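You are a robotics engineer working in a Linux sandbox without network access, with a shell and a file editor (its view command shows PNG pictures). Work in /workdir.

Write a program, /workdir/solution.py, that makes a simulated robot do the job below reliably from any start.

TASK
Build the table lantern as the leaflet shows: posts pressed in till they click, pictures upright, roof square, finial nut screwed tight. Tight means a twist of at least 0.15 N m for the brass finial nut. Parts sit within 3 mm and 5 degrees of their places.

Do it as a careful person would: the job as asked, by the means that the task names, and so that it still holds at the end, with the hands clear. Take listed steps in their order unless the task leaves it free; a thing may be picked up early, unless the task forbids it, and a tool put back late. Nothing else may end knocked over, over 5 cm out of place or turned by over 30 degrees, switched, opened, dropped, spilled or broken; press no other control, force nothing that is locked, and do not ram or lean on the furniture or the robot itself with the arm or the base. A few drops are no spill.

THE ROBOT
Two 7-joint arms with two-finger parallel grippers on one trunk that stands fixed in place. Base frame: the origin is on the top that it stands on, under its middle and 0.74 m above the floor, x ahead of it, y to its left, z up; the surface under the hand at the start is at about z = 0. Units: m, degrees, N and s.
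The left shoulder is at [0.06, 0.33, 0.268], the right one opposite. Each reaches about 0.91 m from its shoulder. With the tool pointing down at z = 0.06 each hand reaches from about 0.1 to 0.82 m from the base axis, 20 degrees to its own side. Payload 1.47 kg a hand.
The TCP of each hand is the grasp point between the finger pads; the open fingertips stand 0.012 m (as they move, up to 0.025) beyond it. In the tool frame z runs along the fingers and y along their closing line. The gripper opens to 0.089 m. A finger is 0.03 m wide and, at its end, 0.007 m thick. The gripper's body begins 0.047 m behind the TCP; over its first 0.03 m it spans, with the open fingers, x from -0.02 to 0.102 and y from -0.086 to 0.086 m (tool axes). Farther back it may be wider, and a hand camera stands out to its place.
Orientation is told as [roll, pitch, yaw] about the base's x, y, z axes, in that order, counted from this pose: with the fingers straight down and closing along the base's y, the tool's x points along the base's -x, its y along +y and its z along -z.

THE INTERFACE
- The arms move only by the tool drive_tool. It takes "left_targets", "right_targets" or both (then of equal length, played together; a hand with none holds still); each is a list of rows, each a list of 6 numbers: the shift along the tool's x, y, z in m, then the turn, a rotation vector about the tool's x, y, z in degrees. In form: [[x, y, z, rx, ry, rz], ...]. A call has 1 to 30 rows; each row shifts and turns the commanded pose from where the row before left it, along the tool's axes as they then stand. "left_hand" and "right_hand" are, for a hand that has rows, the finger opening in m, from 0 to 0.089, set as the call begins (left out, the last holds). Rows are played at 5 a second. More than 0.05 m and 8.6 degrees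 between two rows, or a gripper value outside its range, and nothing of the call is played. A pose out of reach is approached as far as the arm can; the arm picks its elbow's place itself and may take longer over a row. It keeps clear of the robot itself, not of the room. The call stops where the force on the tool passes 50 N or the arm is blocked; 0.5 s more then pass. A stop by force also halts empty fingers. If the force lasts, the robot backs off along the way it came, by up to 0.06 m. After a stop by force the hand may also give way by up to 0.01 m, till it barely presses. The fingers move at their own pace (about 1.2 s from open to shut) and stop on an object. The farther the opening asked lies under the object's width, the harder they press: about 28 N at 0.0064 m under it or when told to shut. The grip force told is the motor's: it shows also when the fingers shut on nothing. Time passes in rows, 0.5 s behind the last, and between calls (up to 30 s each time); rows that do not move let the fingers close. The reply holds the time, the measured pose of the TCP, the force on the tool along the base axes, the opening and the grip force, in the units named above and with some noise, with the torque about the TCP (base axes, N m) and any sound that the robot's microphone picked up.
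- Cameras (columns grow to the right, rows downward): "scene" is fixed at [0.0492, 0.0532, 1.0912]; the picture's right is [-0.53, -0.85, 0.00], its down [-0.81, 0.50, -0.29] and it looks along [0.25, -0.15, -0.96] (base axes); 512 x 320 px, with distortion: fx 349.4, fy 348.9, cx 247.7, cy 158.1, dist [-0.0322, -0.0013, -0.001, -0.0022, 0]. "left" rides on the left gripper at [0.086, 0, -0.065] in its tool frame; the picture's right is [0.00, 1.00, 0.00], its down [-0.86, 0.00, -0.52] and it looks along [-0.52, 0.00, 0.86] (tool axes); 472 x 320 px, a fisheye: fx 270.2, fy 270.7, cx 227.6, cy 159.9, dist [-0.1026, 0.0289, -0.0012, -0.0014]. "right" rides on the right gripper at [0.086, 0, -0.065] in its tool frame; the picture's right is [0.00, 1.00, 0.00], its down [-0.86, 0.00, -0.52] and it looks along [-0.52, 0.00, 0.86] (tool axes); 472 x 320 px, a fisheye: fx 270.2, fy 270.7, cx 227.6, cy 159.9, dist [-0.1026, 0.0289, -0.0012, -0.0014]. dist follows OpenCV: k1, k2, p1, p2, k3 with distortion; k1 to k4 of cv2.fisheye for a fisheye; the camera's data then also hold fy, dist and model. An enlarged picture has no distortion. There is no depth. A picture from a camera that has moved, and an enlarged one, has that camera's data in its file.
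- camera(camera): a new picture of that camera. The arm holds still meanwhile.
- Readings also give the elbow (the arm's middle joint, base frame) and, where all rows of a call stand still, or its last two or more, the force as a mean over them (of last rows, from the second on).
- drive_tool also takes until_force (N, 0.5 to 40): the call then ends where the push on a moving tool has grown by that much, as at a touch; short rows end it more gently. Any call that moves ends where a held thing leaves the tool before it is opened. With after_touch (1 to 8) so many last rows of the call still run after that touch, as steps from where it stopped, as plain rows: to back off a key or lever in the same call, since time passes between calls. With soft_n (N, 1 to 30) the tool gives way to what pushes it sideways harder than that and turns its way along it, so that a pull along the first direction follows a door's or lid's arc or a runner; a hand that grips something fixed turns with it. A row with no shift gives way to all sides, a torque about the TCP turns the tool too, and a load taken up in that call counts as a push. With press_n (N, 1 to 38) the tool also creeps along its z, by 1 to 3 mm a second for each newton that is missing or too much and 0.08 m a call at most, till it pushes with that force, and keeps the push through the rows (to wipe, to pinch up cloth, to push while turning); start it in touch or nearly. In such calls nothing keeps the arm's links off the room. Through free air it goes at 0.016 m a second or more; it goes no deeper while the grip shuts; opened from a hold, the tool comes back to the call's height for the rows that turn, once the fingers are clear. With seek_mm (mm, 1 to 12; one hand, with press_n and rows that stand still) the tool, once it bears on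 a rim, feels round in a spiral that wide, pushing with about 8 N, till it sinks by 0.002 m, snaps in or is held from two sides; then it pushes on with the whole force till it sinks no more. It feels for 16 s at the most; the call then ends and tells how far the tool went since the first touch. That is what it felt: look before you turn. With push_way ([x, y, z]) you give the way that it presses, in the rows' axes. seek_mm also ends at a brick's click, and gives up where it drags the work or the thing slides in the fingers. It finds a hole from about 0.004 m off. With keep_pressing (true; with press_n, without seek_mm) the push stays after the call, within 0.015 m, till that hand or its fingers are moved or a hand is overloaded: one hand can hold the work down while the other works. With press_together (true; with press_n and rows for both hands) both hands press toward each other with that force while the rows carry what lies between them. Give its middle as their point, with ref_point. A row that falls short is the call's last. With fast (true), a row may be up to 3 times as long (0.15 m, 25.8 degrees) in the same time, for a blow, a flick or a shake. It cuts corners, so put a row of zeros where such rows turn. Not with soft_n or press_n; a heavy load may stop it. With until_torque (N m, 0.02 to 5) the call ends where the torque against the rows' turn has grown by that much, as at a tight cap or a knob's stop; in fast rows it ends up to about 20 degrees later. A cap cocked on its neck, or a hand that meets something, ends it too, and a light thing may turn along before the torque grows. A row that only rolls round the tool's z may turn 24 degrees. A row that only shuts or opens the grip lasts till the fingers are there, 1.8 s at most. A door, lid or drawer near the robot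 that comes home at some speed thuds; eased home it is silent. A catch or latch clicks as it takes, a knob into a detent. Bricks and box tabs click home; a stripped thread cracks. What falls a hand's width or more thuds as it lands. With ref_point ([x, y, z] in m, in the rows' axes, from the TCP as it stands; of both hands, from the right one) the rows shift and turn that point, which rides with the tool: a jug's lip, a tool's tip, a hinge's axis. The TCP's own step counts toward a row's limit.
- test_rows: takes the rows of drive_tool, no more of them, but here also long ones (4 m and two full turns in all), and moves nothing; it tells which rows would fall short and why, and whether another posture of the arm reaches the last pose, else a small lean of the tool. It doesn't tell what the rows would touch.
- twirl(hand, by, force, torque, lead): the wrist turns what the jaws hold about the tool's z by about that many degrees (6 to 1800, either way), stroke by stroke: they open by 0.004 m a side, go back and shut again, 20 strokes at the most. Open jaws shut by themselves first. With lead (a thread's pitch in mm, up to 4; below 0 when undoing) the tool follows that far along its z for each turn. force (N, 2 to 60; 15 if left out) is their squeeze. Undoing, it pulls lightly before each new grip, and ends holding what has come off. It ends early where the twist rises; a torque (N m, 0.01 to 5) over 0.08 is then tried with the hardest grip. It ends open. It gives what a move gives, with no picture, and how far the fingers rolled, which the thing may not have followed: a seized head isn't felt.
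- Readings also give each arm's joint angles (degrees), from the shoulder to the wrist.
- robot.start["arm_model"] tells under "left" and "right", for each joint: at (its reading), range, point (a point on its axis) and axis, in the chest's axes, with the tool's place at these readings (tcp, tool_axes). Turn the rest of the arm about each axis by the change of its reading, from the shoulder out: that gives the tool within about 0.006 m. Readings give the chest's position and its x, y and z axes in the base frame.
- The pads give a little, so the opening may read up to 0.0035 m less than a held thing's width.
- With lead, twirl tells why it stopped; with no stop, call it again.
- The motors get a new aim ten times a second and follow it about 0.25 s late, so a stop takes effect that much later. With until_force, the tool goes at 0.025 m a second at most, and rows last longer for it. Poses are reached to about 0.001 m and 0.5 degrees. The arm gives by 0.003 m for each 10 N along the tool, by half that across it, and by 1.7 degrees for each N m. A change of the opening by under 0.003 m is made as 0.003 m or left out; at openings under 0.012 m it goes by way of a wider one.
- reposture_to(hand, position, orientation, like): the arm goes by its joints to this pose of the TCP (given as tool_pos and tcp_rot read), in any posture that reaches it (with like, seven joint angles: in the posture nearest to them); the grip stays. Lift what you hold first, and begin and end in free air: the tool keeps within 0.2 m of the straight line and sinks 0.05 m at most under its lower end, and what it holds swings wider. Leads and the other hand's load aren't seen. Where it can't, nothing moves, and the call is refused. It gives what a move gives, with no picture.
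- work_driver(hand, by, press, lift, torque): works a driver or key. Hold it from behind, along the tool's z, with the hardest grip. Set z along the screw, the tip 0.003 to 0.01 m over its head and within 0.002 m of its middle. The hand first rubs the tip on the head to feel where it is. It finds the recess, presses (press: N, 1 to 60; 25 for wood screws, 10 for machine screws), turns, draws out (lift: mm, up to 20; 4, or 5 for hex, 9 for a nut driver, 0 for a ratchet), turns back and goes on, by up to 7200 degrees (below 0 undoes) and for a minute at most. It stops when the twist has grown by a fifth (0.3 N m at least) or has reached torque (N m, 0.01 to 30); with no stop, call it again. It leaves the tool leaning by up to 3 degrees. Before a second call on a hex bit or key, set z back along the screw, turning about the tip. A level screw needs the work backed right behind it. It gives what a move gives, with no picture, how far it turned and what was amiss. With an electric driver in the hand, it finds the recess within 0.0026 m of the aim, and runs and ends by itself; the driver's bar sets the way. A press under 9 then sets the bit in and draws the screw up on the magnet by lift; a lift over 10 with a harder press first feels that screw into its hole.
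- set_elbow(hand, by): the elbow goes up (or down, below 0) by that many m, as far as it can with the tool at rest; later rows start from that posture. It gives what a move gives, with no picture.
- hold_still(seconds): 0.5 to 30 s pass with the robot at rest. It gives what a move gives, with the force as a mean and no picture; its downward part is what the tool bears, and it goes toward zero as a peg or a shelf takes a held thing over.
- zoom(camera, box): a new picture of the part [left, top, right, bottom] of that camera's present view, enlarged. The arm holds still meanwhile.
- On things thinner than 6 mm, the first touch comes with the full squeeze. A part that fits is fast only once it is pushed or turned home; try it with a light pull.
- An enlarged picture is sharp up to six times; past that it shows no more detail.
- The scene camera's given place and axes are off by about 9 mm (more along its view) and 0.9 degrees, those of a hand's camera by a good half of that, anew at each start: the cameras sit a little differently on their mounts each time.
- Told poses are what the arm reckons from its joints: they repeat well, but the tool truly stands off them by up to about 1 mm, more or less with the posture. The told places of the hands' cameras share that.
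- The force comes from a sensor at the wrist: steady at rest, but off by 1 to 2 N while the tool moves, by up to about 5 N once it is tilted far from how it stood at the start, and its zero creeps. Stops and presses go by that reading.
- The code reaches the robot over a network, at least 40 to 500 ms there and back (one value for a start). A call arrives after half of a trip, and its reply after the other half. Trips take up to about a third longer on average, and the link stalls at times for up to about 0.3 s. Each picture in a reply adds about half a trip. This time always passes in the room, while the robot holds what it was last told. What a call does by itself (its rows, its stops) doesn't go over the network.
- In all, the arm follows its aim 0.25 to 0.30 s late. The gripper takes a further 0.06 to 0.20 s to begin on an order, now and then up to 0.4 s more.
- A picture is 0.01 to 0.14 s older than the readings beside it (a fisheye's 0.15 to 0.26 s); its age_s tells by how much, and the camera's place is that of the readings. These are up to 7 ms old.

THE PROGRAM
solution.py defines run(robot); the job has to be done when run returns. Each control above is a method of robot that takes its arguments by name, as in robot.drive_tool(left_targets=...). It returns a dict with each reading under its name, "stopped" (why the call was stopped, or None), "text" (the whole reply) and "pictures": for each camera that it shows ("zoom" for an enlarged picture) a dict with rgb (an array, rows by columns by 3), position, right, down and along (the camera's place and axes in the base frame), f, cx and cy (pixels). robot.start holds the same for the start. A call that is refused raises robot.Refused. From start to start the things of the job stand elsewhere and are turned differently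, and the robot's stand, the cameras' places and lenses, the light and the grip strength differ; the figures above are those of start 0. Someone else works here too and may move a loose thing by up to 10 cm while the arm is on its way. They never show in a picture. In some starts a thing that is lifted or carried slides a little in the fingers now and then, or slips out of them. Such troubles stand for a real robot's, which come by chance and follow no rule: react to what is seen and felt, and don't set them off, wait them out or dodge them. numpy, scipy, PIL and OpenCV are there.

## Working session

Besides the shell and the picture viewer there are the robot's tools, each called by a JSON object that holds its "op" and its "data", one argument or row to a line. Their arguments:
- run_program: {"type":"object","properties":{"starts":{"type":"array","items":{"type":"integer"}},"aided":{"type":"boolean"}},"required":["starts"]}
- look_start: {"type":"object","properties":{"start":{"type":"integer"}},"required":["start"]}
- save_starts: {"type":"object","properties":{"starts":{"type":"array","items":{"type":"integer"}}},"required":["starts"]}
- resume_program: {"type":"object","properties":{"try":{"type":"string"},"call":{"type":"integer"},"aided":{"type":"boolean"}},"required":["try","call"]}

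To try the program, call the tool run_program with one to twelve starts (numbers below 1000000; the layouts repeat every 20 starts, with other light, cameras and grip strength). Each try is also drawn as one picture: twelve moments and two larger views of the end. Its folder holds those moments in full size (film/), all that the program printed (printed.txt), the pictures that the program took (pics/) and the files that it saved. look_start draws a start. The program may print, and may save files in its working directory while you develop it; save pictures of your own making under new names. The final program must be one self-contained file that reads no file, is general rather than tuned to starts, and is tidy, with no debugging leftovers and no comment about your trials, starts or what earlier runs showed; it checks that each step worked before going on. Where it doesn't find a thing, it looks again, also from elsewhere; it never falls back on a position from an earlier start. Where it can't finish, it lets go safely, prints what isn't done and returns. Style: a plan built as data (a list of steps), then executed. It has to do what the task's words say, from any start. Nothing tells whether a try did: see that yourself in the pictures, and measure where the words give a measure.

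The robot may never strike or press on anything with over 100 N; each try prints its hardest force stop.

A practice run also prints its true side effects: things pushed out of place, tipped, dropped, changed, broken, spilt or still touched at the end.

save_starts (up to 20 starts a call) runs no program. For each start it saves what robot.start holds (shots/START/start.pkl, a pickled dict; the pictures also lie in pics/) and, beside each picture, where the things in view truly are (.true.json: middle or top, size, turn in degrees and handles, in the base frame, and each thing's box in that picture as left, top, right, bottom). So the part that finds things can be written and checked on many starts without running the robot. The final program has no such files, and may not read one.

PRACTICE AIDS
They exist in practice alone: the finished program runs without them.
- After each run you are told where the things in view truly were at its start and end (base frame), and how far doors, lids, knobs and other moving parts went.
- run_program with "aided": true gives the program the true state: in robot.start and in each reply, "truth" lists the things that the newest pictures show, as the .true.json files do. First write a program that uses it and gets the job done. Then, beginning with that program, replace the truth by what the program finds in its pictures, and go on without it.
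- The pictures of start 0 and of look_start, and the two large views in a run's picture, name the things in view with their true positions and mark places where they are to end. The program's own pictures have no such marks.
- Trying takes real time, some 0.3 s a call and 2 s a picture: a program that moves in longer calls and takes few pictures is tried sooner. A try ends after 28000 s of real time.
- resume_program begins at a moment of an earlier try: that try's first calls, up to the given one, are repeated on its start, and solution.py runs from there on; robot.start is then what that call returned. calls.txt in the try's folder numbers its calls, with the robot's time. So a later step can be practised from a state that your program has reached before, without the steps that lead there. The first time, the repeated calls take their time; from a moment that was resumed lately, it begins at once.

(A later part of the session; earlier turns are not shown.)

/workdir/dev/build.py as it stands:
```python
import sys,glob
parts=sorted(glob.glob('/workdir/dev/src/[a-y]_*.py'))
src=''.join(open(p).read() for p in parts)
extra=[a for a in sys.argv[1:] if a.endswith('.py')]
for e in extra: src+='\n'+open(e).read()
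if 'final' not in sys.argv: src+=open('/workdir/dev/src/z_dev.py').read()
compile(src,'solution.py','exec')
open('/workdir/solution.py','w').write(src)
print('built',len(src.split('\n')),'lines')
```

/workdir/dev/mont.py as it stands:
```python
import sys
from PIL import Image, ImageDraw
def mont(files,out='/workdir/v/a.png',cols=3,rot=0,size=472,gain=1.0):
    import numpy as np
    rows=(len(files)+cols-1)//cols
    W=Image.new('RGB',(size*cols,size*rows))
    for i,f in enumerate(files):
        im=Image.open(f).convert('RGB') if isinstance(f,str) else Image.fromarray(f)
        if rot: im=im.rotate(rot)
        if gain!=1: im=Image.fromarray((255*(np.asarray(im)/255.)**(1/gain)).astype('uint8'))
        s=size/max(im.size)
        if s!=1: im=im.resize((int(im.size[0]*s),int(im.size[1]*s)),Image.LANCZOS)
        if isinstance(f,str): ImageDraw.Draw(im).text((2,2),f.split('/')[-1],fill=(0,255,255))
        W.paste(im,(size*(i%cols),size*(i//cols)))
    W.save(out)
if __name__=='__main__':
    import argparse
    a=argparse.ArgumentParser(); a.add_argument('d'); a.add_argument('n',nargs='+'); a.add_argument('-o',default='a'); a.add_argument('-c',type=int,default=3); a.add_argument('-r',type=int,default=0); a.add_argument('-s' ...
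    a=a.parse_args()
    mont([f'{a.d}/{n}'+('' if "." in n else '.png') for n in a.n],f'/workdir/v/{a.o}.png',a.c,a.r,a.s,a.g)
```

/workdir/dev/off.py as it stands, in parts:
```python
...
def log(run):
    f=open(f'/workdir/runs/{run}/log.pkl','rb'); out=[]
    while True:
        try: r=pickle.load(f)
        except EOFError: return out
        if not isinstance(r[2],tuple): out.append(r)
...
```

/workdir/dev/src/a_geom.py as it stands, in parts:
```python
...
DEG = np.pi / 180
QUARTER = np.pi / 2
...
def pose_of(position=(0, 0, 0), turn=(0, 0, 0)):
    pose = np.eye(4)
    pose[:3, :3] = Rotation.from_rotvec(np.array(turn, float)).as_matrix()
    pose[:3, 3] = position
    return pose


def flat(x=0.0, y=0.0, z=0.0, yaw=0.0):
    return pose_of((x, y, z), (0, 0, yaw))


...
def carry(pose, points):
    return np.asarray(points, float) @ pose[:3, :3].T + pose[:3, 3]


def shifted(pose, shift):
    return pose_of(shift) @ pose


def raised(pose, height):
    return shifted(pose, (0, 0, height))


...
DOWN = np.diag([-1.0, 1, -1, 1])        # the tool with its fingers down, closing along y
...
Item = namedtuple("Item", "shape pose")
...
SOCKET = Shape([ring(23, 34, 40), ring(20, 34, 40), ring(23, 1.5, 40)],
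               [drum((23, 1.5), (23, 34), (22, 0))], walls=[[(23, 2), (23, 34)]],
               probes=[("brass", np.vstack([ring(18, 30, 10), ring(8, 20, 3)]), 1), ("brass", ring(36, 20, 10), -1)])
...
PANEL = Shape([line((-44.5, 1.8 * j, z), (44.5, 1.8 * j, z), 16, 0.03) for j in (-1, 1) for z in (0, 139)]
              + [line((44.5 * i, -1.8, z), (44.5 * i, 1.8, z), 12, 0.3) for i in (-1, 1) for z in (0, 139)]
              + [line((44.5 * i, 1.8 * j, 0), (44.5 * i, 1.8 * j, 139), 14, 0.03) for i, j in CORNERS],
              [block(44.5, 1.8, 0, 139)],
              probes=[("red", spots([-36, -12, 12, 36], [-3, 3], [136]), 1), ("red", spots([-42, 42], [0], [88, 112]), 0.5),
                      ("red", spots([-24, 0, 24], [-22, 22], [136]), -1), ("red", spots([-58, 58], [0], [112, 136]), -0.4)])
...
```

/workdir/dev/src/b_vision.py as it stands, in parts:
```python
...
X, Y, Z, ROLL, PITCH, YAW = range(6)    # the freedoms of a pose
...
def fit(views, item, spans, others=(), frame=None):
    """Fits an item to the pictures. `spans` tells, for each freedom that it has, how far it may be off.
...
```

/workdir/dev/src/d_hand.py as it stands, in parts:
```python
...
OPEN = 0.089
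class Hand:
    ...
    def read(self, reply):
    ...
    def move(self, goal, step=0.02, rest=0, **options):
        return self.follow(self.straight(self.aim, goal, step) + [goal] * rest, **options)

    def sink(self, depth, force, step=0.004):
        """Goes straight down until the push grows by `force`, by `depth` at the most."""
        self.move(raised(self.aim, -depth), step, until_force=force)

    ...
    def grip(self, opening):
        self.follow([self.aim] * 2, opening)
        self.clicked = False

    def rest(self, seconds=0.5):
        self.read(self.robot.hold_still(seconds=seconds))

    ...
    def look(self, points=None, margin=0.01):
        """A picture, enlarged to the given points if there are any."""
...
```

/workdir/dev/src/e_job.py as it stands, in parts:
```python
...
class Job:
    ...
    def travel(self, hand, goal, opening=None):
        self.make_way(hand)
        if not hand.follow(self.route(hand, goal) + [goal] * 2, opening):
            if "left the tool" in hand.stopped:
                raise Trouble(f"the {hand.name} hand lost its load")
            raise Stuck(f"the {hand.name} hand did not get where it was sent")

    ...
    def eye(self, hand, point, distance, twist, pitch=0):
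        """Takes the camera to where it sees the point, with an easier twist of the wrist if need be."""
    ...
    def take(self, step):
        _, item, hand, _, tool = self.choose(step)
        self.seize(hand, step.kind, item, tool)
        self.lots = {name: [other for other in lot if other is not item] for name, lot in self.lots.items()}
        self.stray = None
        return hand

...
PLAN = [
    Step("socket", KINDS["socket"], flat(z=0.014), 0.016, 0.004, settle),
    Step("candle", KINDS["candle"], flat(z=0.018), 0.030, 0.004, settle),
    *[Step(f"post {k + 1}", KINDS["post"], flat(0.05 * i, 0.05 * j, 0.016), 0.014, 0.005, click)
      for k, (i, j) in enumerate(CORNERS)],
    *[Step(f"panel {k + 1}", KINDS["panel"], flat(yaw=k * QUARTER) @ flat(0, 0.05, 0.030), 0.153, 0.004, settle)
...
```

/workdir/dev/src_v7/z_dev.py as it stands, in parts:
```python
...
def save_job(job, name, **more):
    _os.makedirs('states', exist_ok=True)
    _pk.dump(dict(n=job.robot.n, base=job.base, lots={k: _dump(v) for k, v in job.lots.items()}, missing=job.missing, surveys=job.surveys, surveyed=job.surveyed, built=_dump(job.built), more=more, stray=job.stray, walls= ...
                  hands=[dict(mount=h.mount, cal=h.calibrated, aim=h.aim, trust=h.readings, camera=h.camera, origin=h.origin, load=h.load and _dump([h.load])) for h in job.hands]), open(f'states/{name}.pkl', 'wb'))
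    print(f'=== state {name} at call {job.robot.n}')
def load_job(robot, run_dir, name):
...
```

```bash
cd /workdir; cat > /tmp/a.py <<'EOF'
exec(open('/workdir/dev/off.py').read())
L=log('028_start77')
for n in (230,):
    for x in L[n][2]['truth']:
        if 'panel' in x['name']: print(x)
for r in ('029_start69',):
    os.system(f"awk '/STEP socket/,/STEP candle/' runs/{r}/dev.txt | grep -A8 chose | cut -c1-200 | head -10; grep -A3 -B3 'find SOCKET' runs/{r}/dev.txt | grep SOCKET")
EOF
python3 /tmp/a.py; grep -h "hand=0.089" runs/029_*/dev.txt | sed 's/.* o=\([0-9.]*\).*/\1/' | sort | uniq -c | sort -k2 -n | tail -12; python3 dev/mont.py runs/028_start77/fits 230.jpg 233.jpg 236.jpg -s 600
```

```text
    chose left [395.3 245.1 40.5 | [0. 0.] yaw 75.0] pen 0 polar [ 0.35 89.22] room 13.4 cost 33.8
  #61 112s drive l20 left_hand=0.07 p=[394.6,244.4,107.7] r=[0.0,0.1,74.9] F=[-0.2,0.1,0.1] T=[-0.02,-0.04,0.01] o=70.0 g=0.0 J=[-42,-22,57,151,27,44,-111] 
    fit 62 SOCKET [395.4 246.1 0.0 | [0. 0.] yaw 0.0] d=[0.1 1.1 0. ] [0. 0. 0.] score 0.88 n 115
  #63 114s drive l2  p=[395.1,246.2,68.6] r=[0.1,0.1,74.8] F=[-0.2,0.4,0.1] T=[-0.05,-0.04,0.01] o=70.0 g=0.0 J=[-49,-13,66,153,22,34,-107] 
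  #64 116s drive l2 until_force=6 p=[394.9,246.2,52.6] r=[0.2,0.2,74.9] F=[-0.1,-0.5,1.5] T=[0.01,0.03,0.02] o=70.0 g=0.4 J=[-55,-8,71,154,15,30,-102] stopped in row 2 (left hand): FORCE
socket: the fingers met something on the way to the socket
=== state r64 at call 64
  #65 120s drive l19  p=[272.7,583.1,380.3] r=[0.2,0.0,138.9] F=[-0.4,0.3,-0.2] T=[-0.05,-0.07,-0.01] o=70.0 g=0.0 J=[-72,-29,15,118,7,90,-99] 
  #67 124s drive r17 right_hand=0.089 p=[370.4,-154.8,410.5] r=[0.0,19.9,-14.6] F=[0.6,0.4,-0.1] T=[-0.03,0.07,0.01] o=88.8 g=0.0 J=[6,-8,13,95,14,110,-144] 
--
    find SOCKET 1 1.43 [395.3 245.1 0.0 | [0. 0.] yaw 0.0] moved 465
    find SOCKET 1 1.28 [346.5 228.4 0.0 | [0. 0.] yaw 0.0] moved 52
{'name': 'painted panel', 'centre': [0.291, -0.245, 0.1], 'size': [0.089, 0.004, 0.139], 'yaw': -90.0, 'tilt': 0, 'foot_top_z': [0.03, 0.169]}
{'name': 'painted panel', 'centre': [0.261, -0.39, 0.032], 'size': [0.089, 0.004, 0.139], 'yaw': -88.0, 'tilt': 90, 'foot_top_z': [0.03, 0.034]}
{'name': 'painted panel', 'centre': [0.372, -0.39, 0.076], 'size': [0.089, 0.004, 0.139], 'yaw': -90.0, 'tilt': 2, 'foot_top_z': [0.006, 0.145]}
{'name': 'painted panel', 'centre': [0.42, -0.39, 0.076], 'size': [0.089, 0.004, 0.139], 'yaw': -90.0, 'tilt': 2, 'foot_top_z': [0.006, 0.145]}
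{'name': 'panel holder', 'centre': [0.35, -0.39, 0.015], 'size': [0.1, 0.19, 0.03], 'yaw': -90.0, 'tilt': 0, 'foot_top_z': [0.0, 0.03]}
      8 88.4
     28 88.7
     63 88.8
     14 88.9
     22 89.0
```

View /workdir/v/a.png

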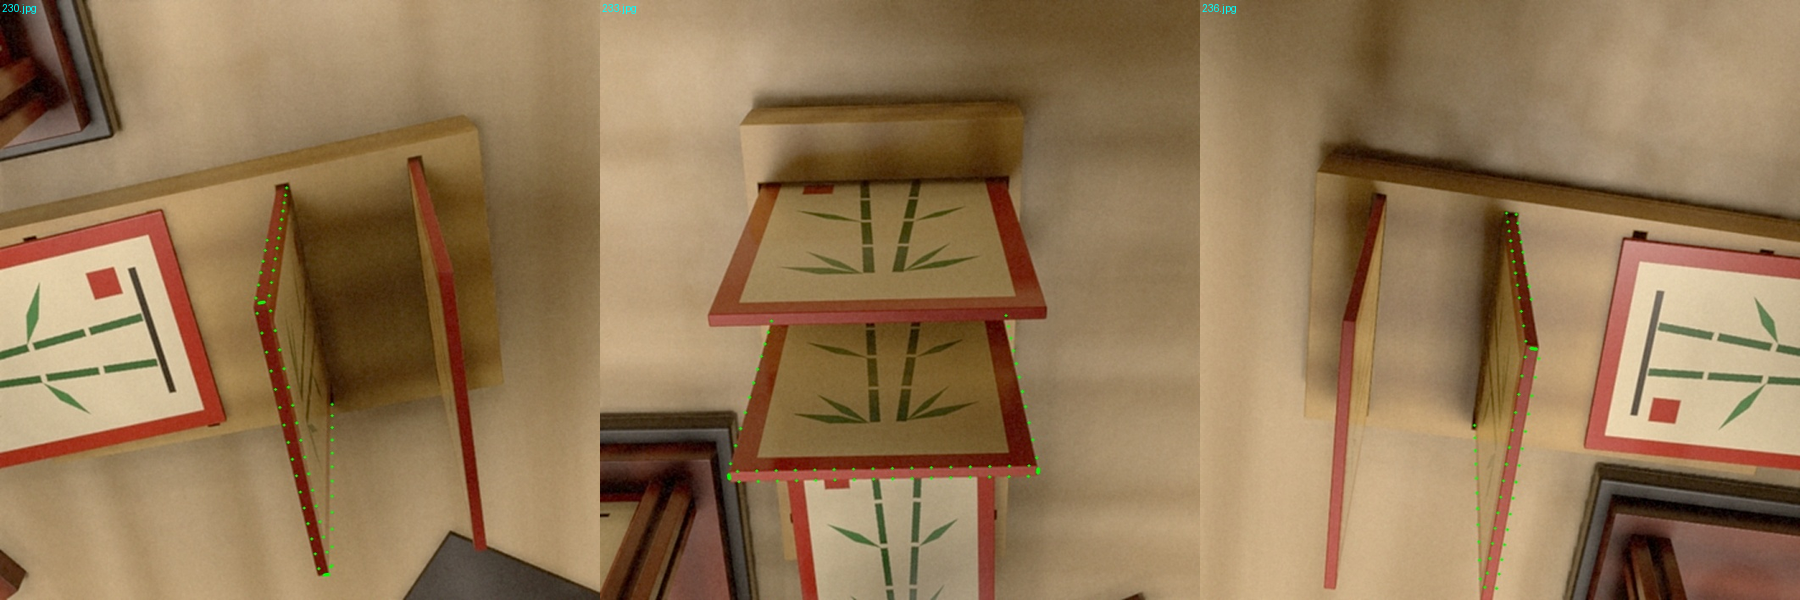

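```bash
cd /workdir && cp -r dev/src dev/src_v8 && grep "=== state s6" runs/029_start61/dev.txt && cat > dev/m13.py <<'EOF'

def run(robot):
    job = load_job(robot, '029_start61', 's6'); step = PLAN[6]
    hand = job.take(step)
    hand.move(raised(hand.aim, .03), .008)
    goal = flat(.20, .02, .127 + .012, -90 * DEG) @ DOWN
    job.travel(hand, raised(goal, .02))
    hand.move(flat(.20, .02, .004, -90 * DEG) @ pose_of(turn=(-20 * DEG, 0, 0)) @ flat(z=.127) @ DOWN)
    hand.grip(.05); hand.load = None
    hand.move(raised(hand.aim, .12)); hand.rest(1)
    job.eye(hand, np.array([.25, .02, 0]), .3, 150)
    hand.look()
    print([t for t in robot.last_truth if 'painted' in t['name']])
    save_job(job, 'flat')
EOF
python3 dev/build.py dev/m13.py
```

```text
=== state s6 at call 160
built 1638 lines
```

{"op": "resume_program", "data": {
  "try": "029_start61",
  "call": 160,
  "aided": true
}}

```text
start 61: the program ran to its end; ended at 333 s after 20 calls; force stops 0; side effects: none; picture: runs/030_start61/film.png
truly, at the start (base frame, m): lantern base middle [0.414, -0.15, 0.015], turned 124.0 degrees; painted panel middle [0.238, -0.329, 0.076], turned -90.0 degrees; painted panel middle [0.282, -0.329, 0.076], turned -90.0 degrees; painted panel middle [0.33, -0.329, 0.076], turned -90.0 degrees; painted panel middle [0.378, -0.329, 0.076], turned -90.0 degrees; brass candle socket middle [0.243, -0.222, 0.017], turned -66.0 degrees; battery candle middle [0.503, 0.024, 0.04], turned -121.0 degrees; lantern top frame middle [0.338, -0.557, 0.036], turned -175.0 degrees; lantern roof middle [0.545, -0.512, 0.022], turned 51.0 degrees; lantern post middle [0.4, 0.19, 0.092], turned -102.0 degrees; lantern post middle [0.39, 0.141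, 0.092], turned -102.0 degrees; lantern post middle [0.38, 0.092, 0.092], turned -102.0 degrees; lantern post middle [0.37, 0.043, 0.092], turned -102.0 degrees; brass finial nut middle [0.142, -0.082, 0.015], turned -127.0 degrees; panel holder middle [0.308, -0.329, 0.015], turned -90.0 degrees; post holder middle [0.385, 0.116, 0.011], turned -102.0 degrees
truly, at the end (base frame, m): lantern base middle [0.414, -0.15, 0.015], turned 124.0 degrees; painted panel middle [0.238, -0.329, 0.076], turned -90.0 degrees; painted panel middle [0.282, -0.329, 0.076], turned -90.0 degrees; painted panel middle [0.269, 0.019, 0.013], turned -90.0 degrees; painted panel middle [0.378, -0.329, 0.076], turned -90.0 degrees; brass candle socket middle [0.415, -0.15, 0.031], turned -75.0 degrees; battery candle middle [0.415, -0.149, 0.059], turned -132.0 degrees; lantern top frame middle [0.338, -0.557, 0.036], turned -175.0 degrees; lantern roof middle [0.545, -0.512, 0.022], turned 51.0 degrees; lantern post middle [0.345, -0.137, 0.1], turned -146.0 degrees; lantern post middle [0.428, -0.081, 0.1], turned -146.0 degrees; lantern post middle [0.484, -0.164, 0.1], turned -146.0 degrees; lantern post middle [0.401, -0.22, 0.1], turned -146.0 degrees; brass finial nut middle [0.142, -0.082, 0.015], turned -127.0 degrees; post holder middle [0.385, 0.116, 0.011], turned -102.0 degrees; panel holder middle [0.308, -0.329, 0.015], turned -90.0 degrees
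[{'name': 'painted panel', 'centre': [0.238, -0.329, 0.076], 'size': [0.089, 0.004, 0.139], 'yaw': -90.0, 'tilt': 2, 'foot_top_z': [0.006, 0.145]}, {'name': 'painted panel', 'centre': [0.282, -0.329,
cpu 2
```

```bash
cd /workdir && cut -c1-200 runs/030_start61/dev.txt | tail -14; grep -o "'centre': \[0.269[^}]*" runs/030_start61/dev.txt; ls runs/030_start61/pics | tail -4; python3 dev/mont.py runs/030_start61/pics $(ls runs/030_start61/pics | grep png | tail -1) -s 700 -c 1
```

```text
    fit 166 PANEL [331.8 -329.4 6.0 | [1.7 0. ] yaw -90.2] d=[ 1.  0. -0.] [-0.4  0.   0. ] score 0.94 n 168
  #169 311s drive r2  p=[325.6,-329.0,179.1] r=[1.6,0.2,-90.1] F=[-0.4,-0.7,-0.7] T=[0.1,-0.05,0.01] o=24.0 g=0.1 J=[15,-42,-14,160,-11,60,-80] 
  #170 314s drive r3 until_force=6 p=[327.1,-329.1,132.8] r=[1.6,0.2,-90.1] F=[-0.4,-0.6,-0.3] T=[0.1,-0.06,0.01] o=24.0 g=0.0 J=[15,-37,-16,165,-12,50,-80] 
  #171 315s drive r2 right_hand=0.0 p=[327.9,-329.1,133.1] r=[1.9,0.2,-90.2] F=[1.0,-0.6,-0.4] T=[0.1,-0.19,-0.03] o=3.5 g=26.0 J=[15,-37,-16,165,-12,49,-80] 
  #172 317s drive r4  p=[327.2,-329.3,163.0] r=[1.6,0.2,-90.1] F=[-0.3,-0.6,-0.7] T=[0.09,-0.05,0.0] o=3.5 g=25.5 J=[15,-41,-15,162,-12,56,-80] 
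  #173 323s drive r27  p=[200.2,19.4,157.7] r=[0.1,0.0,-90.1] F=[-0.1,-0.5,-0.7] T=[0.09,-0.03,0.01] o=3.5 g=25.6 J=[33,-15,34,142,11,51,-30] 
  #174 325s drive r5  p=[243.7,19.7,122.2] r=[-20.1,0.0,-90.0] F=[-0.2,-0.1,-0.5] T=[0.05,-0.04,0.0] o=3.5 g=25.4 J=[28,4,26,131,17,59,-46] 
  #175 327s drive r2 right_hand=0.05 p=[244.1,19.8,122.3] r=[-20.0,0.1,-90.1] F=[0.0,-0.4,-0.2] T=[0.09,-0.01,-0.01] o=50.0 g=0.0 J=[28,4,26,131,17,59,-46] 
  #176 328s drive r6  p=[243.8,19.5,242.7] r=[-19.9,0.1,-90.1] F=[-0.1,-0.6,-0.2] T=[0.11,-0.01,0.0] o=50.0 g=0.0 J=[27,-6,25,120,19,79,-44] 
  #177 330s hold_ r0 seconds=1 p=[243.7,19.7,242.4] r=[-20.0,0.0,-90.1] F=[-0.2,-0.5,-0.3] T=[0.11,-0.02,-0.01] o=50.0 g=0.0 J=[27,-6,25,120,19,79,-44] 
  #179 333s drive r8 right_hand=0.089 p=[249.5,42.3,214.5] r=[0.0,-0.2,-88.6] F=[-0.3,-0.6,-0.3] T=[0.1,-0.04,0.0] o=88.7 g=0.1 J=[30,-10,32,129,6,60,-33] 
[{'name': 'painted panel', 'centre': [0.238, -0.329, 0.076], 'size': [0.089, 0.004, 0.139], 'yaw': -90.0, 'tilt': 2, 'foot_top_z': [0.006, 0.145]}, {'name': 'painted panel', 'centre': [0.282, -0.329, 
=== state flat at call 180
cpu 2
'centre': [0.269, 0.019, 0.013], 'size': [0.089, 0.004, 0.139], 'yaw': -90.0, 'tilt': 81, 'foot_top_z': [0.0, 0.026]
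200_zoom.json
200_zoom.png
213_right.json
213_right.png
```

View /workdir/v/a.png

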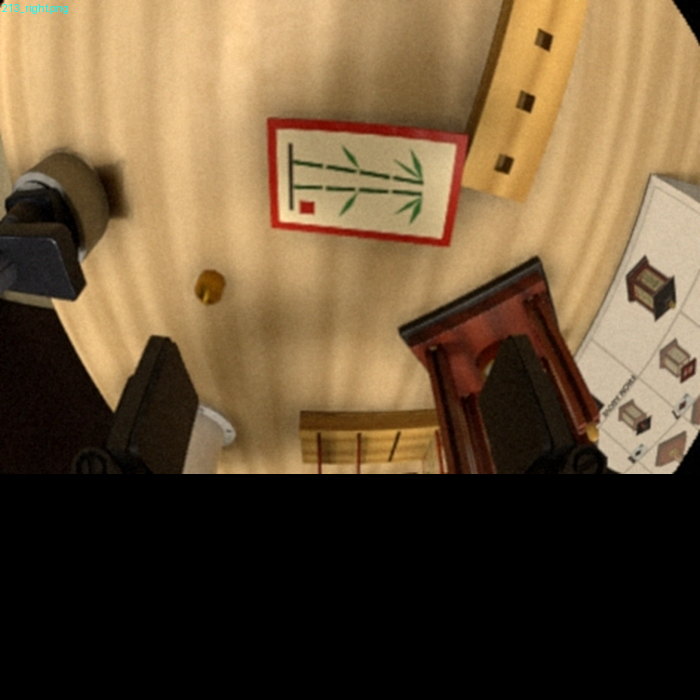

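```bash
cd /workdir && cat > dev/m13.py <<'EOF'

def see(job, hand, guess):
    views = []
    mid = carry(guess, (0, 0, .07))
    for tw in (120, 200):
        job.eye(hand, mid, .25, tw)
        views.append(hand.look(carry(guess, PANEL.points), .03))
    frame = flat(*mid)
    f = fit(views, Item(PANEL, guess), {X: .02, Y: .02, YAW: 12 * DEG}, (), frame)
    f = fit(views, Item(PANEL, f.pose), {X: .002, Y: .002, Z: .002, YAW: 1 * DEG, ROLL: 2 * DEG, PITCH: 2 * DEG}, (), frame)
    print([t for t in job.robot.last_truth if 'painted' in t['name'] and t['tilt'] > 5], carry(f.pose, (0, 0, .0695)))
    return f.pose

def run(robot):
    job = load_job(robot, '030_start61', 'flat'); hand = job.hands[0]
    tool = flat(.235, .019, .07, -90 * DEG) @ DOWN
    hand.grip(0); job.travel(hand, tool)
    hand.sink(.05, 4)
    hand.move(raised(hand.aim, -.0015))
    hand.move(shifted(hand.aim, (-.035, 0, -.001)), .005)
    hand.move(raised(hand.aim, .08))
    guess = flat(.235 - .0695, .019, .0018, -90 * DEG) @ pose_of(turn=(-QUARTER, 0, 0))
    pose = see(job, hand, guess)
    save_job(job, 'flat2', pose=pose)
    # width grasp: tool y along the panel's x
    mid = carry(pose, (0, 0, .0695)); yaw = np.arctan2(pose[1, 2], pose[0, 2]) + np.pi
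    tool = flat(*mid[:2], .012 + .0005, yaw) @ DOWN
    job.travel(hand, raised(tool, .05), OPEN)
    view = hand.look(carry(pose, PANEL.points), .01)
    f = fit([view], Item(PANEL, pose), {X: .003, Y: .003, YAW: 2 * DEG}, (), flat(*mid)); pose = f.pose
    mid = carry(pose, (0, 0, .0695)); yaw = np.arctan2(pose[1, 2], pose[0, 2]) + np.pi
    tool = flat(*mid[:2], .012 + .0005, yaw) @ DOWN
    rolled = tool @ pose_of((0, .0445, .012)) @ pose_of(turn=(3.5 * DEG, 0, 0)) @ pose_of((0, -.0445, -.012))
    print('tips', carry(rolled, [(0, .0445, .012), (0, -.0445, .012)]))
    side = tool[:3, 1]
    hand.move(raised(shifted(rolled, side * .004), .012), rest=2)
    hand.sink(.02, 3, .002)
    hand.move(raised(hand.aim, .0008))
    dz = hand.aim[2, 3] - rolled[2, 3]; print('dz', dz)
    hand.move(raised(shifted(rolled, -side * .003), dz), .002, rest=2)
    hand.look(carry(pose, PANEL.points), .01)
    hand.move(raised(shifted(tool, -side * .003), dz + .003), .002, rest=2)
    for force in (4, 10, 20, 30):
        hand.sink(.02, force, .002)
    hand.look(carry(pose, PANEL.points), .01)
    hand.grip(0)
    hand.move(raised(hand.aim, .05), .008)
    hand.look()
    print([t for t in job.robot.last_truth if 'painted' in t['name'] and t['tilt'] > 5])
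EOF
python3 dev/build.py dev/m13.py
```

```text
built 1673 lines
```

{"op": "resume_program", "data": {
  "try": "030_start61",
  "call": 180,
  "aided": true
}}

```text
start 61: the program ran to its end; ended at 380 s after 28 calls; force stops 0; side effects: lamp pane2 is still touched; picture: runs/031_start61/film.png
truly, at the start (base frame, m): lantern base middle [0.414, -0.15, 0.015], turned 124.0 degrees; painted panel middle [0.238, -0.329, 0.076], turned -90.0 degrees; painted panel middle [0.282, -0.329, 0.076], turned -90.0 degrees; painted panel middle [0.33, -0.329, 0.076], turned -90.0 degrees; painted panel middle [0.378, -0.329, 0.076], turned -90.0 degrees; brass candle socket middle [0.243, -0.222, 0.017], turned -66.0 degrees; battery candle middle [0.503, 0.024, 0.04], turned -121.0 degrees; lantern top frame middle [0.338, -0.557, 0.036], turned -175.0 degrees; lantern roof middle [0.545, -0.512, 0.022], turned 51.0 degrees; lantern post middle [0.4, 0.19, 0.092], turned -102.0 degrees; lantern post middle [0.39, 0.141, 0.092], turned -102.0 degrees; lantern post middle [0.38, 0.092, 0.092], turned -102.0 degrees; lantern post middle [0.37, 0.043, 0.092], turned -102.0 degrees; brass finial nut middle [0.142, -0.082, 0.015], turned -127.0 degrees; panel holder middle [0.308, -0.329, 0.015], turned -90.0 degrees; post holder middle [0.385, 0.116, 0.011], turned -102.0 degrees
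truly, at the end (base frame, m): lantern base middle [0.414, -0.15, 0.015], turned 124.0 degrees; painted panel middle [0.238, -0.329, 0.076], turned -90.0 degrees; painted panel middle [0.282, -0.329, 0.076], turned -90.0 degrees; painted panel middle [0.266, 0.023, 0.05], turned -90.0 degrees; painted panel middle [0.378, -0.329, 0.076], turned -90.0 degrees; brass candle socket middle [0.415, -0.15, 0.031], turned -75.0 degrees; battery candle middle [0.415, -0.149, 0.059], turned -132.0 degrees; lantern top frame middle [0.338, -0.557, 0.036], turned -175.0 degrees; lantern roof middle [0.545, -0.512, 0.022], turned 51.0 degrees; lantern post middle [0.345, -0.137, 0.1], turned -146.0 degrees; lantern post middle [0.428, -0.081, 0.1], turned -146.0 degrees; lantern post middle [0.484, -0.164, 0.1], turned -146.0 degrees; lantern post middle [0.401, -0.22, 0.1], turned -146.0 degrees; brass finial nut middle [0.142, -0.082, 0.015], turned -127.0 degrees; post holder middle [0.385, 0.116, 0.011], turned -102.0 degrees; panel holder middle [0.308, -0.329, 0.015], turned -90.0 degrees
[{'name': 'painted panel', 'centre': [0.266, 0.02, 0.002], 'size': [0.089, 0.004, 0.139], 'yaw': -90.0, 'tilt': 90, 'foot_top_z': [0.0, 0.004]}] [2.60244691e-01 2.04636651e-02 1.36931804e-04]
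tips [[ 0.26395466 -0.02393492  0.0005    ]
dz 0.0010490557429697987
[{'name': 'painted panel', 'centre': [0.266, 0.023, 0.05], 'size': [0.089, 0.004, 0.139], 'yaw': -90.0, 'tilt': 90, 'foot_top_z': [0.048, 0.052]}]
cpu 2
```

```bash
cd /workdir && cut -c1-220 runs/031_start61/dev.txt | sed 's/ J=\[[^]]*\]//'; python3 dev/mont.py runs/031_start61/pics $(ls runs/031_start61/pics | grep png | tail -6) -s 472 -c 3
```

```text
  #181 335s drive r2 right_hand=0.0 p=[249.4,42.4,214.5] r=[0.0,-0.2,-88.6] F=[-0.4,-0.6,-0.3] T=[0.1,-0.05,0.0] o=0.0 g=20.8 
  #182 338s drive r10  p=[234.5,18.6,70.0] r=[-0.1,0.0,-90.0] F=[-0.5,-0.6,-0.3] T=[0.1,-0.07,0.0] o=0.0 g=20.5 
  #183 341s drive r13 until_force=4 p=[235.4,18.9,34.1] r=[-0.1,0.0,-90.0] F=[-0.5,-0.1,1.1] T=[0.11,-0.05,0.01] o=0.0 g=20.9 stopped in row 11 (right hand): FORCE
  #184 342s drive r1  p=[235.5,18.9,34.0] r=[-0.1,0.0,-90.0] F=[-0.7,-0.8,2.4] T=[0.09,-0.05,0.0] o=0.0 g=20.2 
  #185 344s drive r8  p=[199.9,18.5,31.9] r=[-0.1,0.0,-90.0] F=[-0.4,-0.6,-0.5] T=[0.1,-0.05,0.0] o=0.0 g=20.4 
  #186 346s drive r4  p=[199.1,18.6,112.1] r=[-0.1,0.1,-90.0] F=[-0.3,-0.8,-0.5] T=[0.13,-0.05,0.0] o=0.0 g=20.7 
  #188 350s drive r15 right_hand=0.089 p=[233.5,22.6,169.9] r=[-0.1,-0.2,-56.7] F=[-0.5,-0.6,-0.3] T=[0.09,-0.08,0.0] o=88.7 g=0.0 
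  #191 355s drive r19 right_hand=0.089 p=[238.2,21.6,169.8] r=[0.0,0.0,-136.5] F=[-0.5,-0.7,-0.3] T=[0.12,-0.08,0.01] o=88.7 g=0.1 
    fit 189 PANEL [189.8 20.7 1.8 | [-90.  -0.] yaw -89.9] d=[-1.8  0.  24.3] [ 0.  -0.1  0. ] score 0.69 n 234
    fit 189 PANEL [190.7 20.3 -0.2 | [-89.7  -0.4] yaw -90.1] d=[0.3 1.8 0.9] [ 0.3 -0.  -0.2] score 0.71 n 234
[{'name': 'painted panel', 'centre': [0.266, 0.02, 0.002], 'size': [0.089, 0.004, 0.139], 'yaw': -90.0, 'tilt': 90, 'foot_top_z': [0.0, 0.004]}] [2.60244691e-01 2.04636651e-02 1.36931804e-04]
=== state flat2 at call 192
  #193 361s drive r17 right_hand=0.089 p=[260.5,20.2,62.6] r=[0.0,0.1,-179.9] F=[-0.5,-0.7,-0.2] T=[0.11,-0.07,0.0] o=88.7 g=0.1 
    fit 194 PANEL [194.2 20.1 -0.2 | [-89.7  -0.4] yaw -89.9] d=[-0.1  0.   3.4] [ 0.  -0.2  0. ] score 0.34 n 100
tips [[ 0.26395466 -0.02393492  0.0005    ]
 [ 0.2634248   0.06489749  0.00593332]]
  #195 363s drive r4  p=[263.6,15.9,27.1] r=[-3.4,0.1,-179.4] F=[-0.4,-0.7,-0.3] T=[0.11,-0.07,-0.01] o=88.7 g=0.1 
  #196 365s drive r10 until_force=3 p=[263.7,16.1,15.4] r=[-3.4,0.1,-179.4] F=[-0.6,-0.6,0.4] T=[0.08,-0.03,-0.01] o=88.7 g=0.0 stopped in row 8 (right hand): FORCE
  #197 366s drive r1  p=[263.8,15.9,16.4] r=[-3.4,0.1,-179.4] F=[-0.2,-0.7,-0.3] T=[0.12,-0.04,0.0] o=88.7 g=0.1 
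dz 0.0010490557429697987
  #198 368s drive r6  p=[264.1,23.0,16.8] r=[-3.5,0.1,-179.4] F=[-0.5,-0.7,-0.2] T=[0.11,-0.09,-0.01] o=88.7 g=0.0 
  #200 369s drive r3  p=[264.0,22.9,16.4] r=[0.0,-0.2,-179.9] F=[-0.4,-0.6,-0.1] T=[0.09,-0.06,0.0] o=88.7 g=0.0 
  #201 371s drive r10 until_force=4 p=[264.2,23.2,12.8] r=[0.0,-0.1,-179.9] F=[-0.6,-1.1,0.9] T=[0.14,-0.08,0.0] o=88.7 g=0.0 stopped in row 4 (right hand): FORCE
  #202 372s drive r10 until_force=10 p=[264.2,23.6,12.8] r=[0.0,-0.1,-179.9] F=[-0.6,-1.0,0.7] T=[0.14,-0.05,0.02] o=88.7 g=0.7 stopped in row 4 (right hand): FORCE
  #203 374s drive r10 until_force=20 p=[264.3,24.3,12.7] r=[-0.1,0.0,-179.8] F=[-0.7,-1.3,1.6] T=[0.17,-0.04,0.02] o=88.7 g=0.2 stopped in row 5 (right hand): FORCE
  #204 376s drive r10 until_force=30 p=[264.4,24.6,12.7] r=[0.0,0.0,-179.8] F=[-1.2,-0.9,2.1] T=[0.15,-0.06,0.05] o=88.7 g=0.4 stopped in row 7 (right hand): FORCE
  #206 378s drive r2 right_hand=0.0 p=[264.4,23.1,13.1] r=[-0.1,0.0,-179.8] F=[-0.8,-1.0,3.3] T=[0.09,-0.04,0.01] o=88.5 g=26.8 
  #207 380s drive r7  p=[264.5,23.2,61.6] r=[0.0,0.0,-179.8] F=[-0.3,-0.5,-0.8] T=[0.08,-0.05,0.01] o=88.5 g=27.0 
[{'name': 'painted panel', 'centre': [0.266, 0.023, 0.05], 'size': [0.089, 0.004, 0.139], 'yaw': -90.0, 'tilt': 90, 'foot_top_z': [0.048, 0.052]}]
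cpu 2
```

View /workdir/v/a.png

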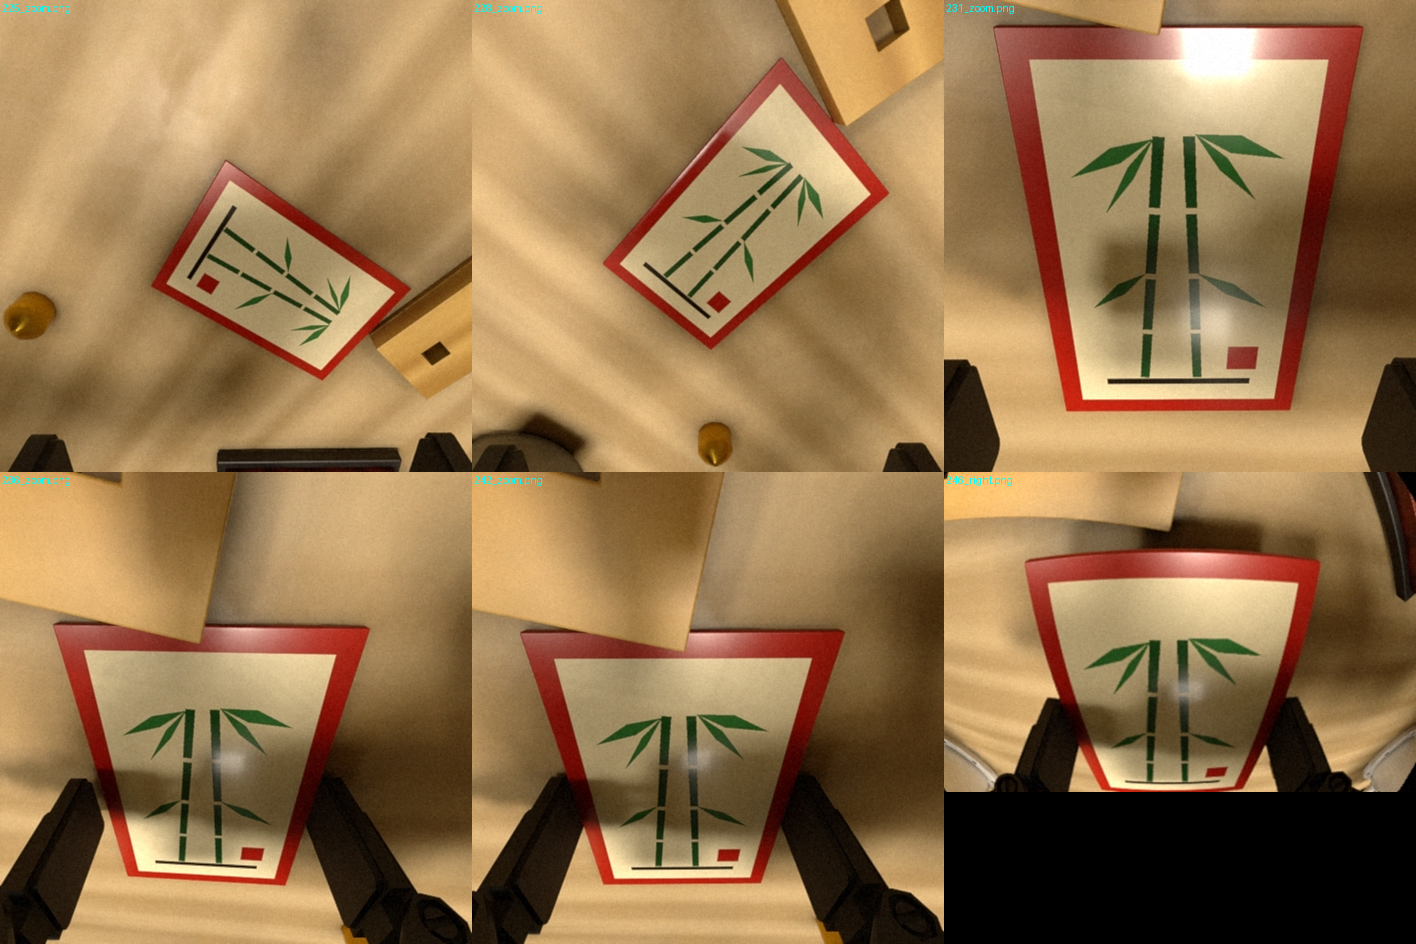

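```bash
cd /workdir; ls; ls dev dev/src; wc -l dev/src/*; cat dev/build.py
```

```text
dev
pics
runs
shots
solution.py
start0
v
dev:
base.py
build.py
cal0l.npy
cal0r.npy
ed.py
fallen.py
inhand.py
lay.py
m1.py
m10.py
m11.py
m12.py
m13.py
m2.py
m3.py
m4.py
m5.py
m6.py
m7.py
m8.py
m9.py
mech1.py
mont.py
mounts.pkl
moves.py
off.py
pr.py
resume.txt
slides.py
src
src_v1
src_v2
src_v6
src_v7
src_v8
state0.pkl
stats.py
sv.py
t1.py
t10.py
t11.py
t12.py
t13.py
t14.py
t15.py
t16.py
t17.py
t18.py
t19.py
t2.py
t20.py
t21.py
t22.py
t23.py
t3.py
t4.py
t5.py
t6.py
t7.py
t8.py
t9.py
truth.py
vis0.py

dev/src:
a_geom.py
b_vision.py
c_find.py
d_hand.py
e_job.py
z_dev.py
  320 dev/src/a_geom.py
  202 dev/src/b_vision.py
  146 dev/src/c_find.py
  209 dev/src/d_hand.py
  632 dev/src/e_job.py
  113 dev/src/z_dev.py
 1622 total
import sys,glob
parts=sorted(glob.glob('/workdir/dev/src/[a-y]_*.py'))
src=''.join(open(p).read() for p in parts)
extra=[a for a in sys.argv[1:] if a.endswith('.py')]
for e in extra: src+='\n'+open(e).read()
if 'final' not in sys.argv: src+=open('/workdir/dev/src/z_dev.py').read()
compile(src,'solution.py','exec')
open('/workdir/solution.py','w').write(src)
print('built',len(src.split('\n')),'lines')
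```

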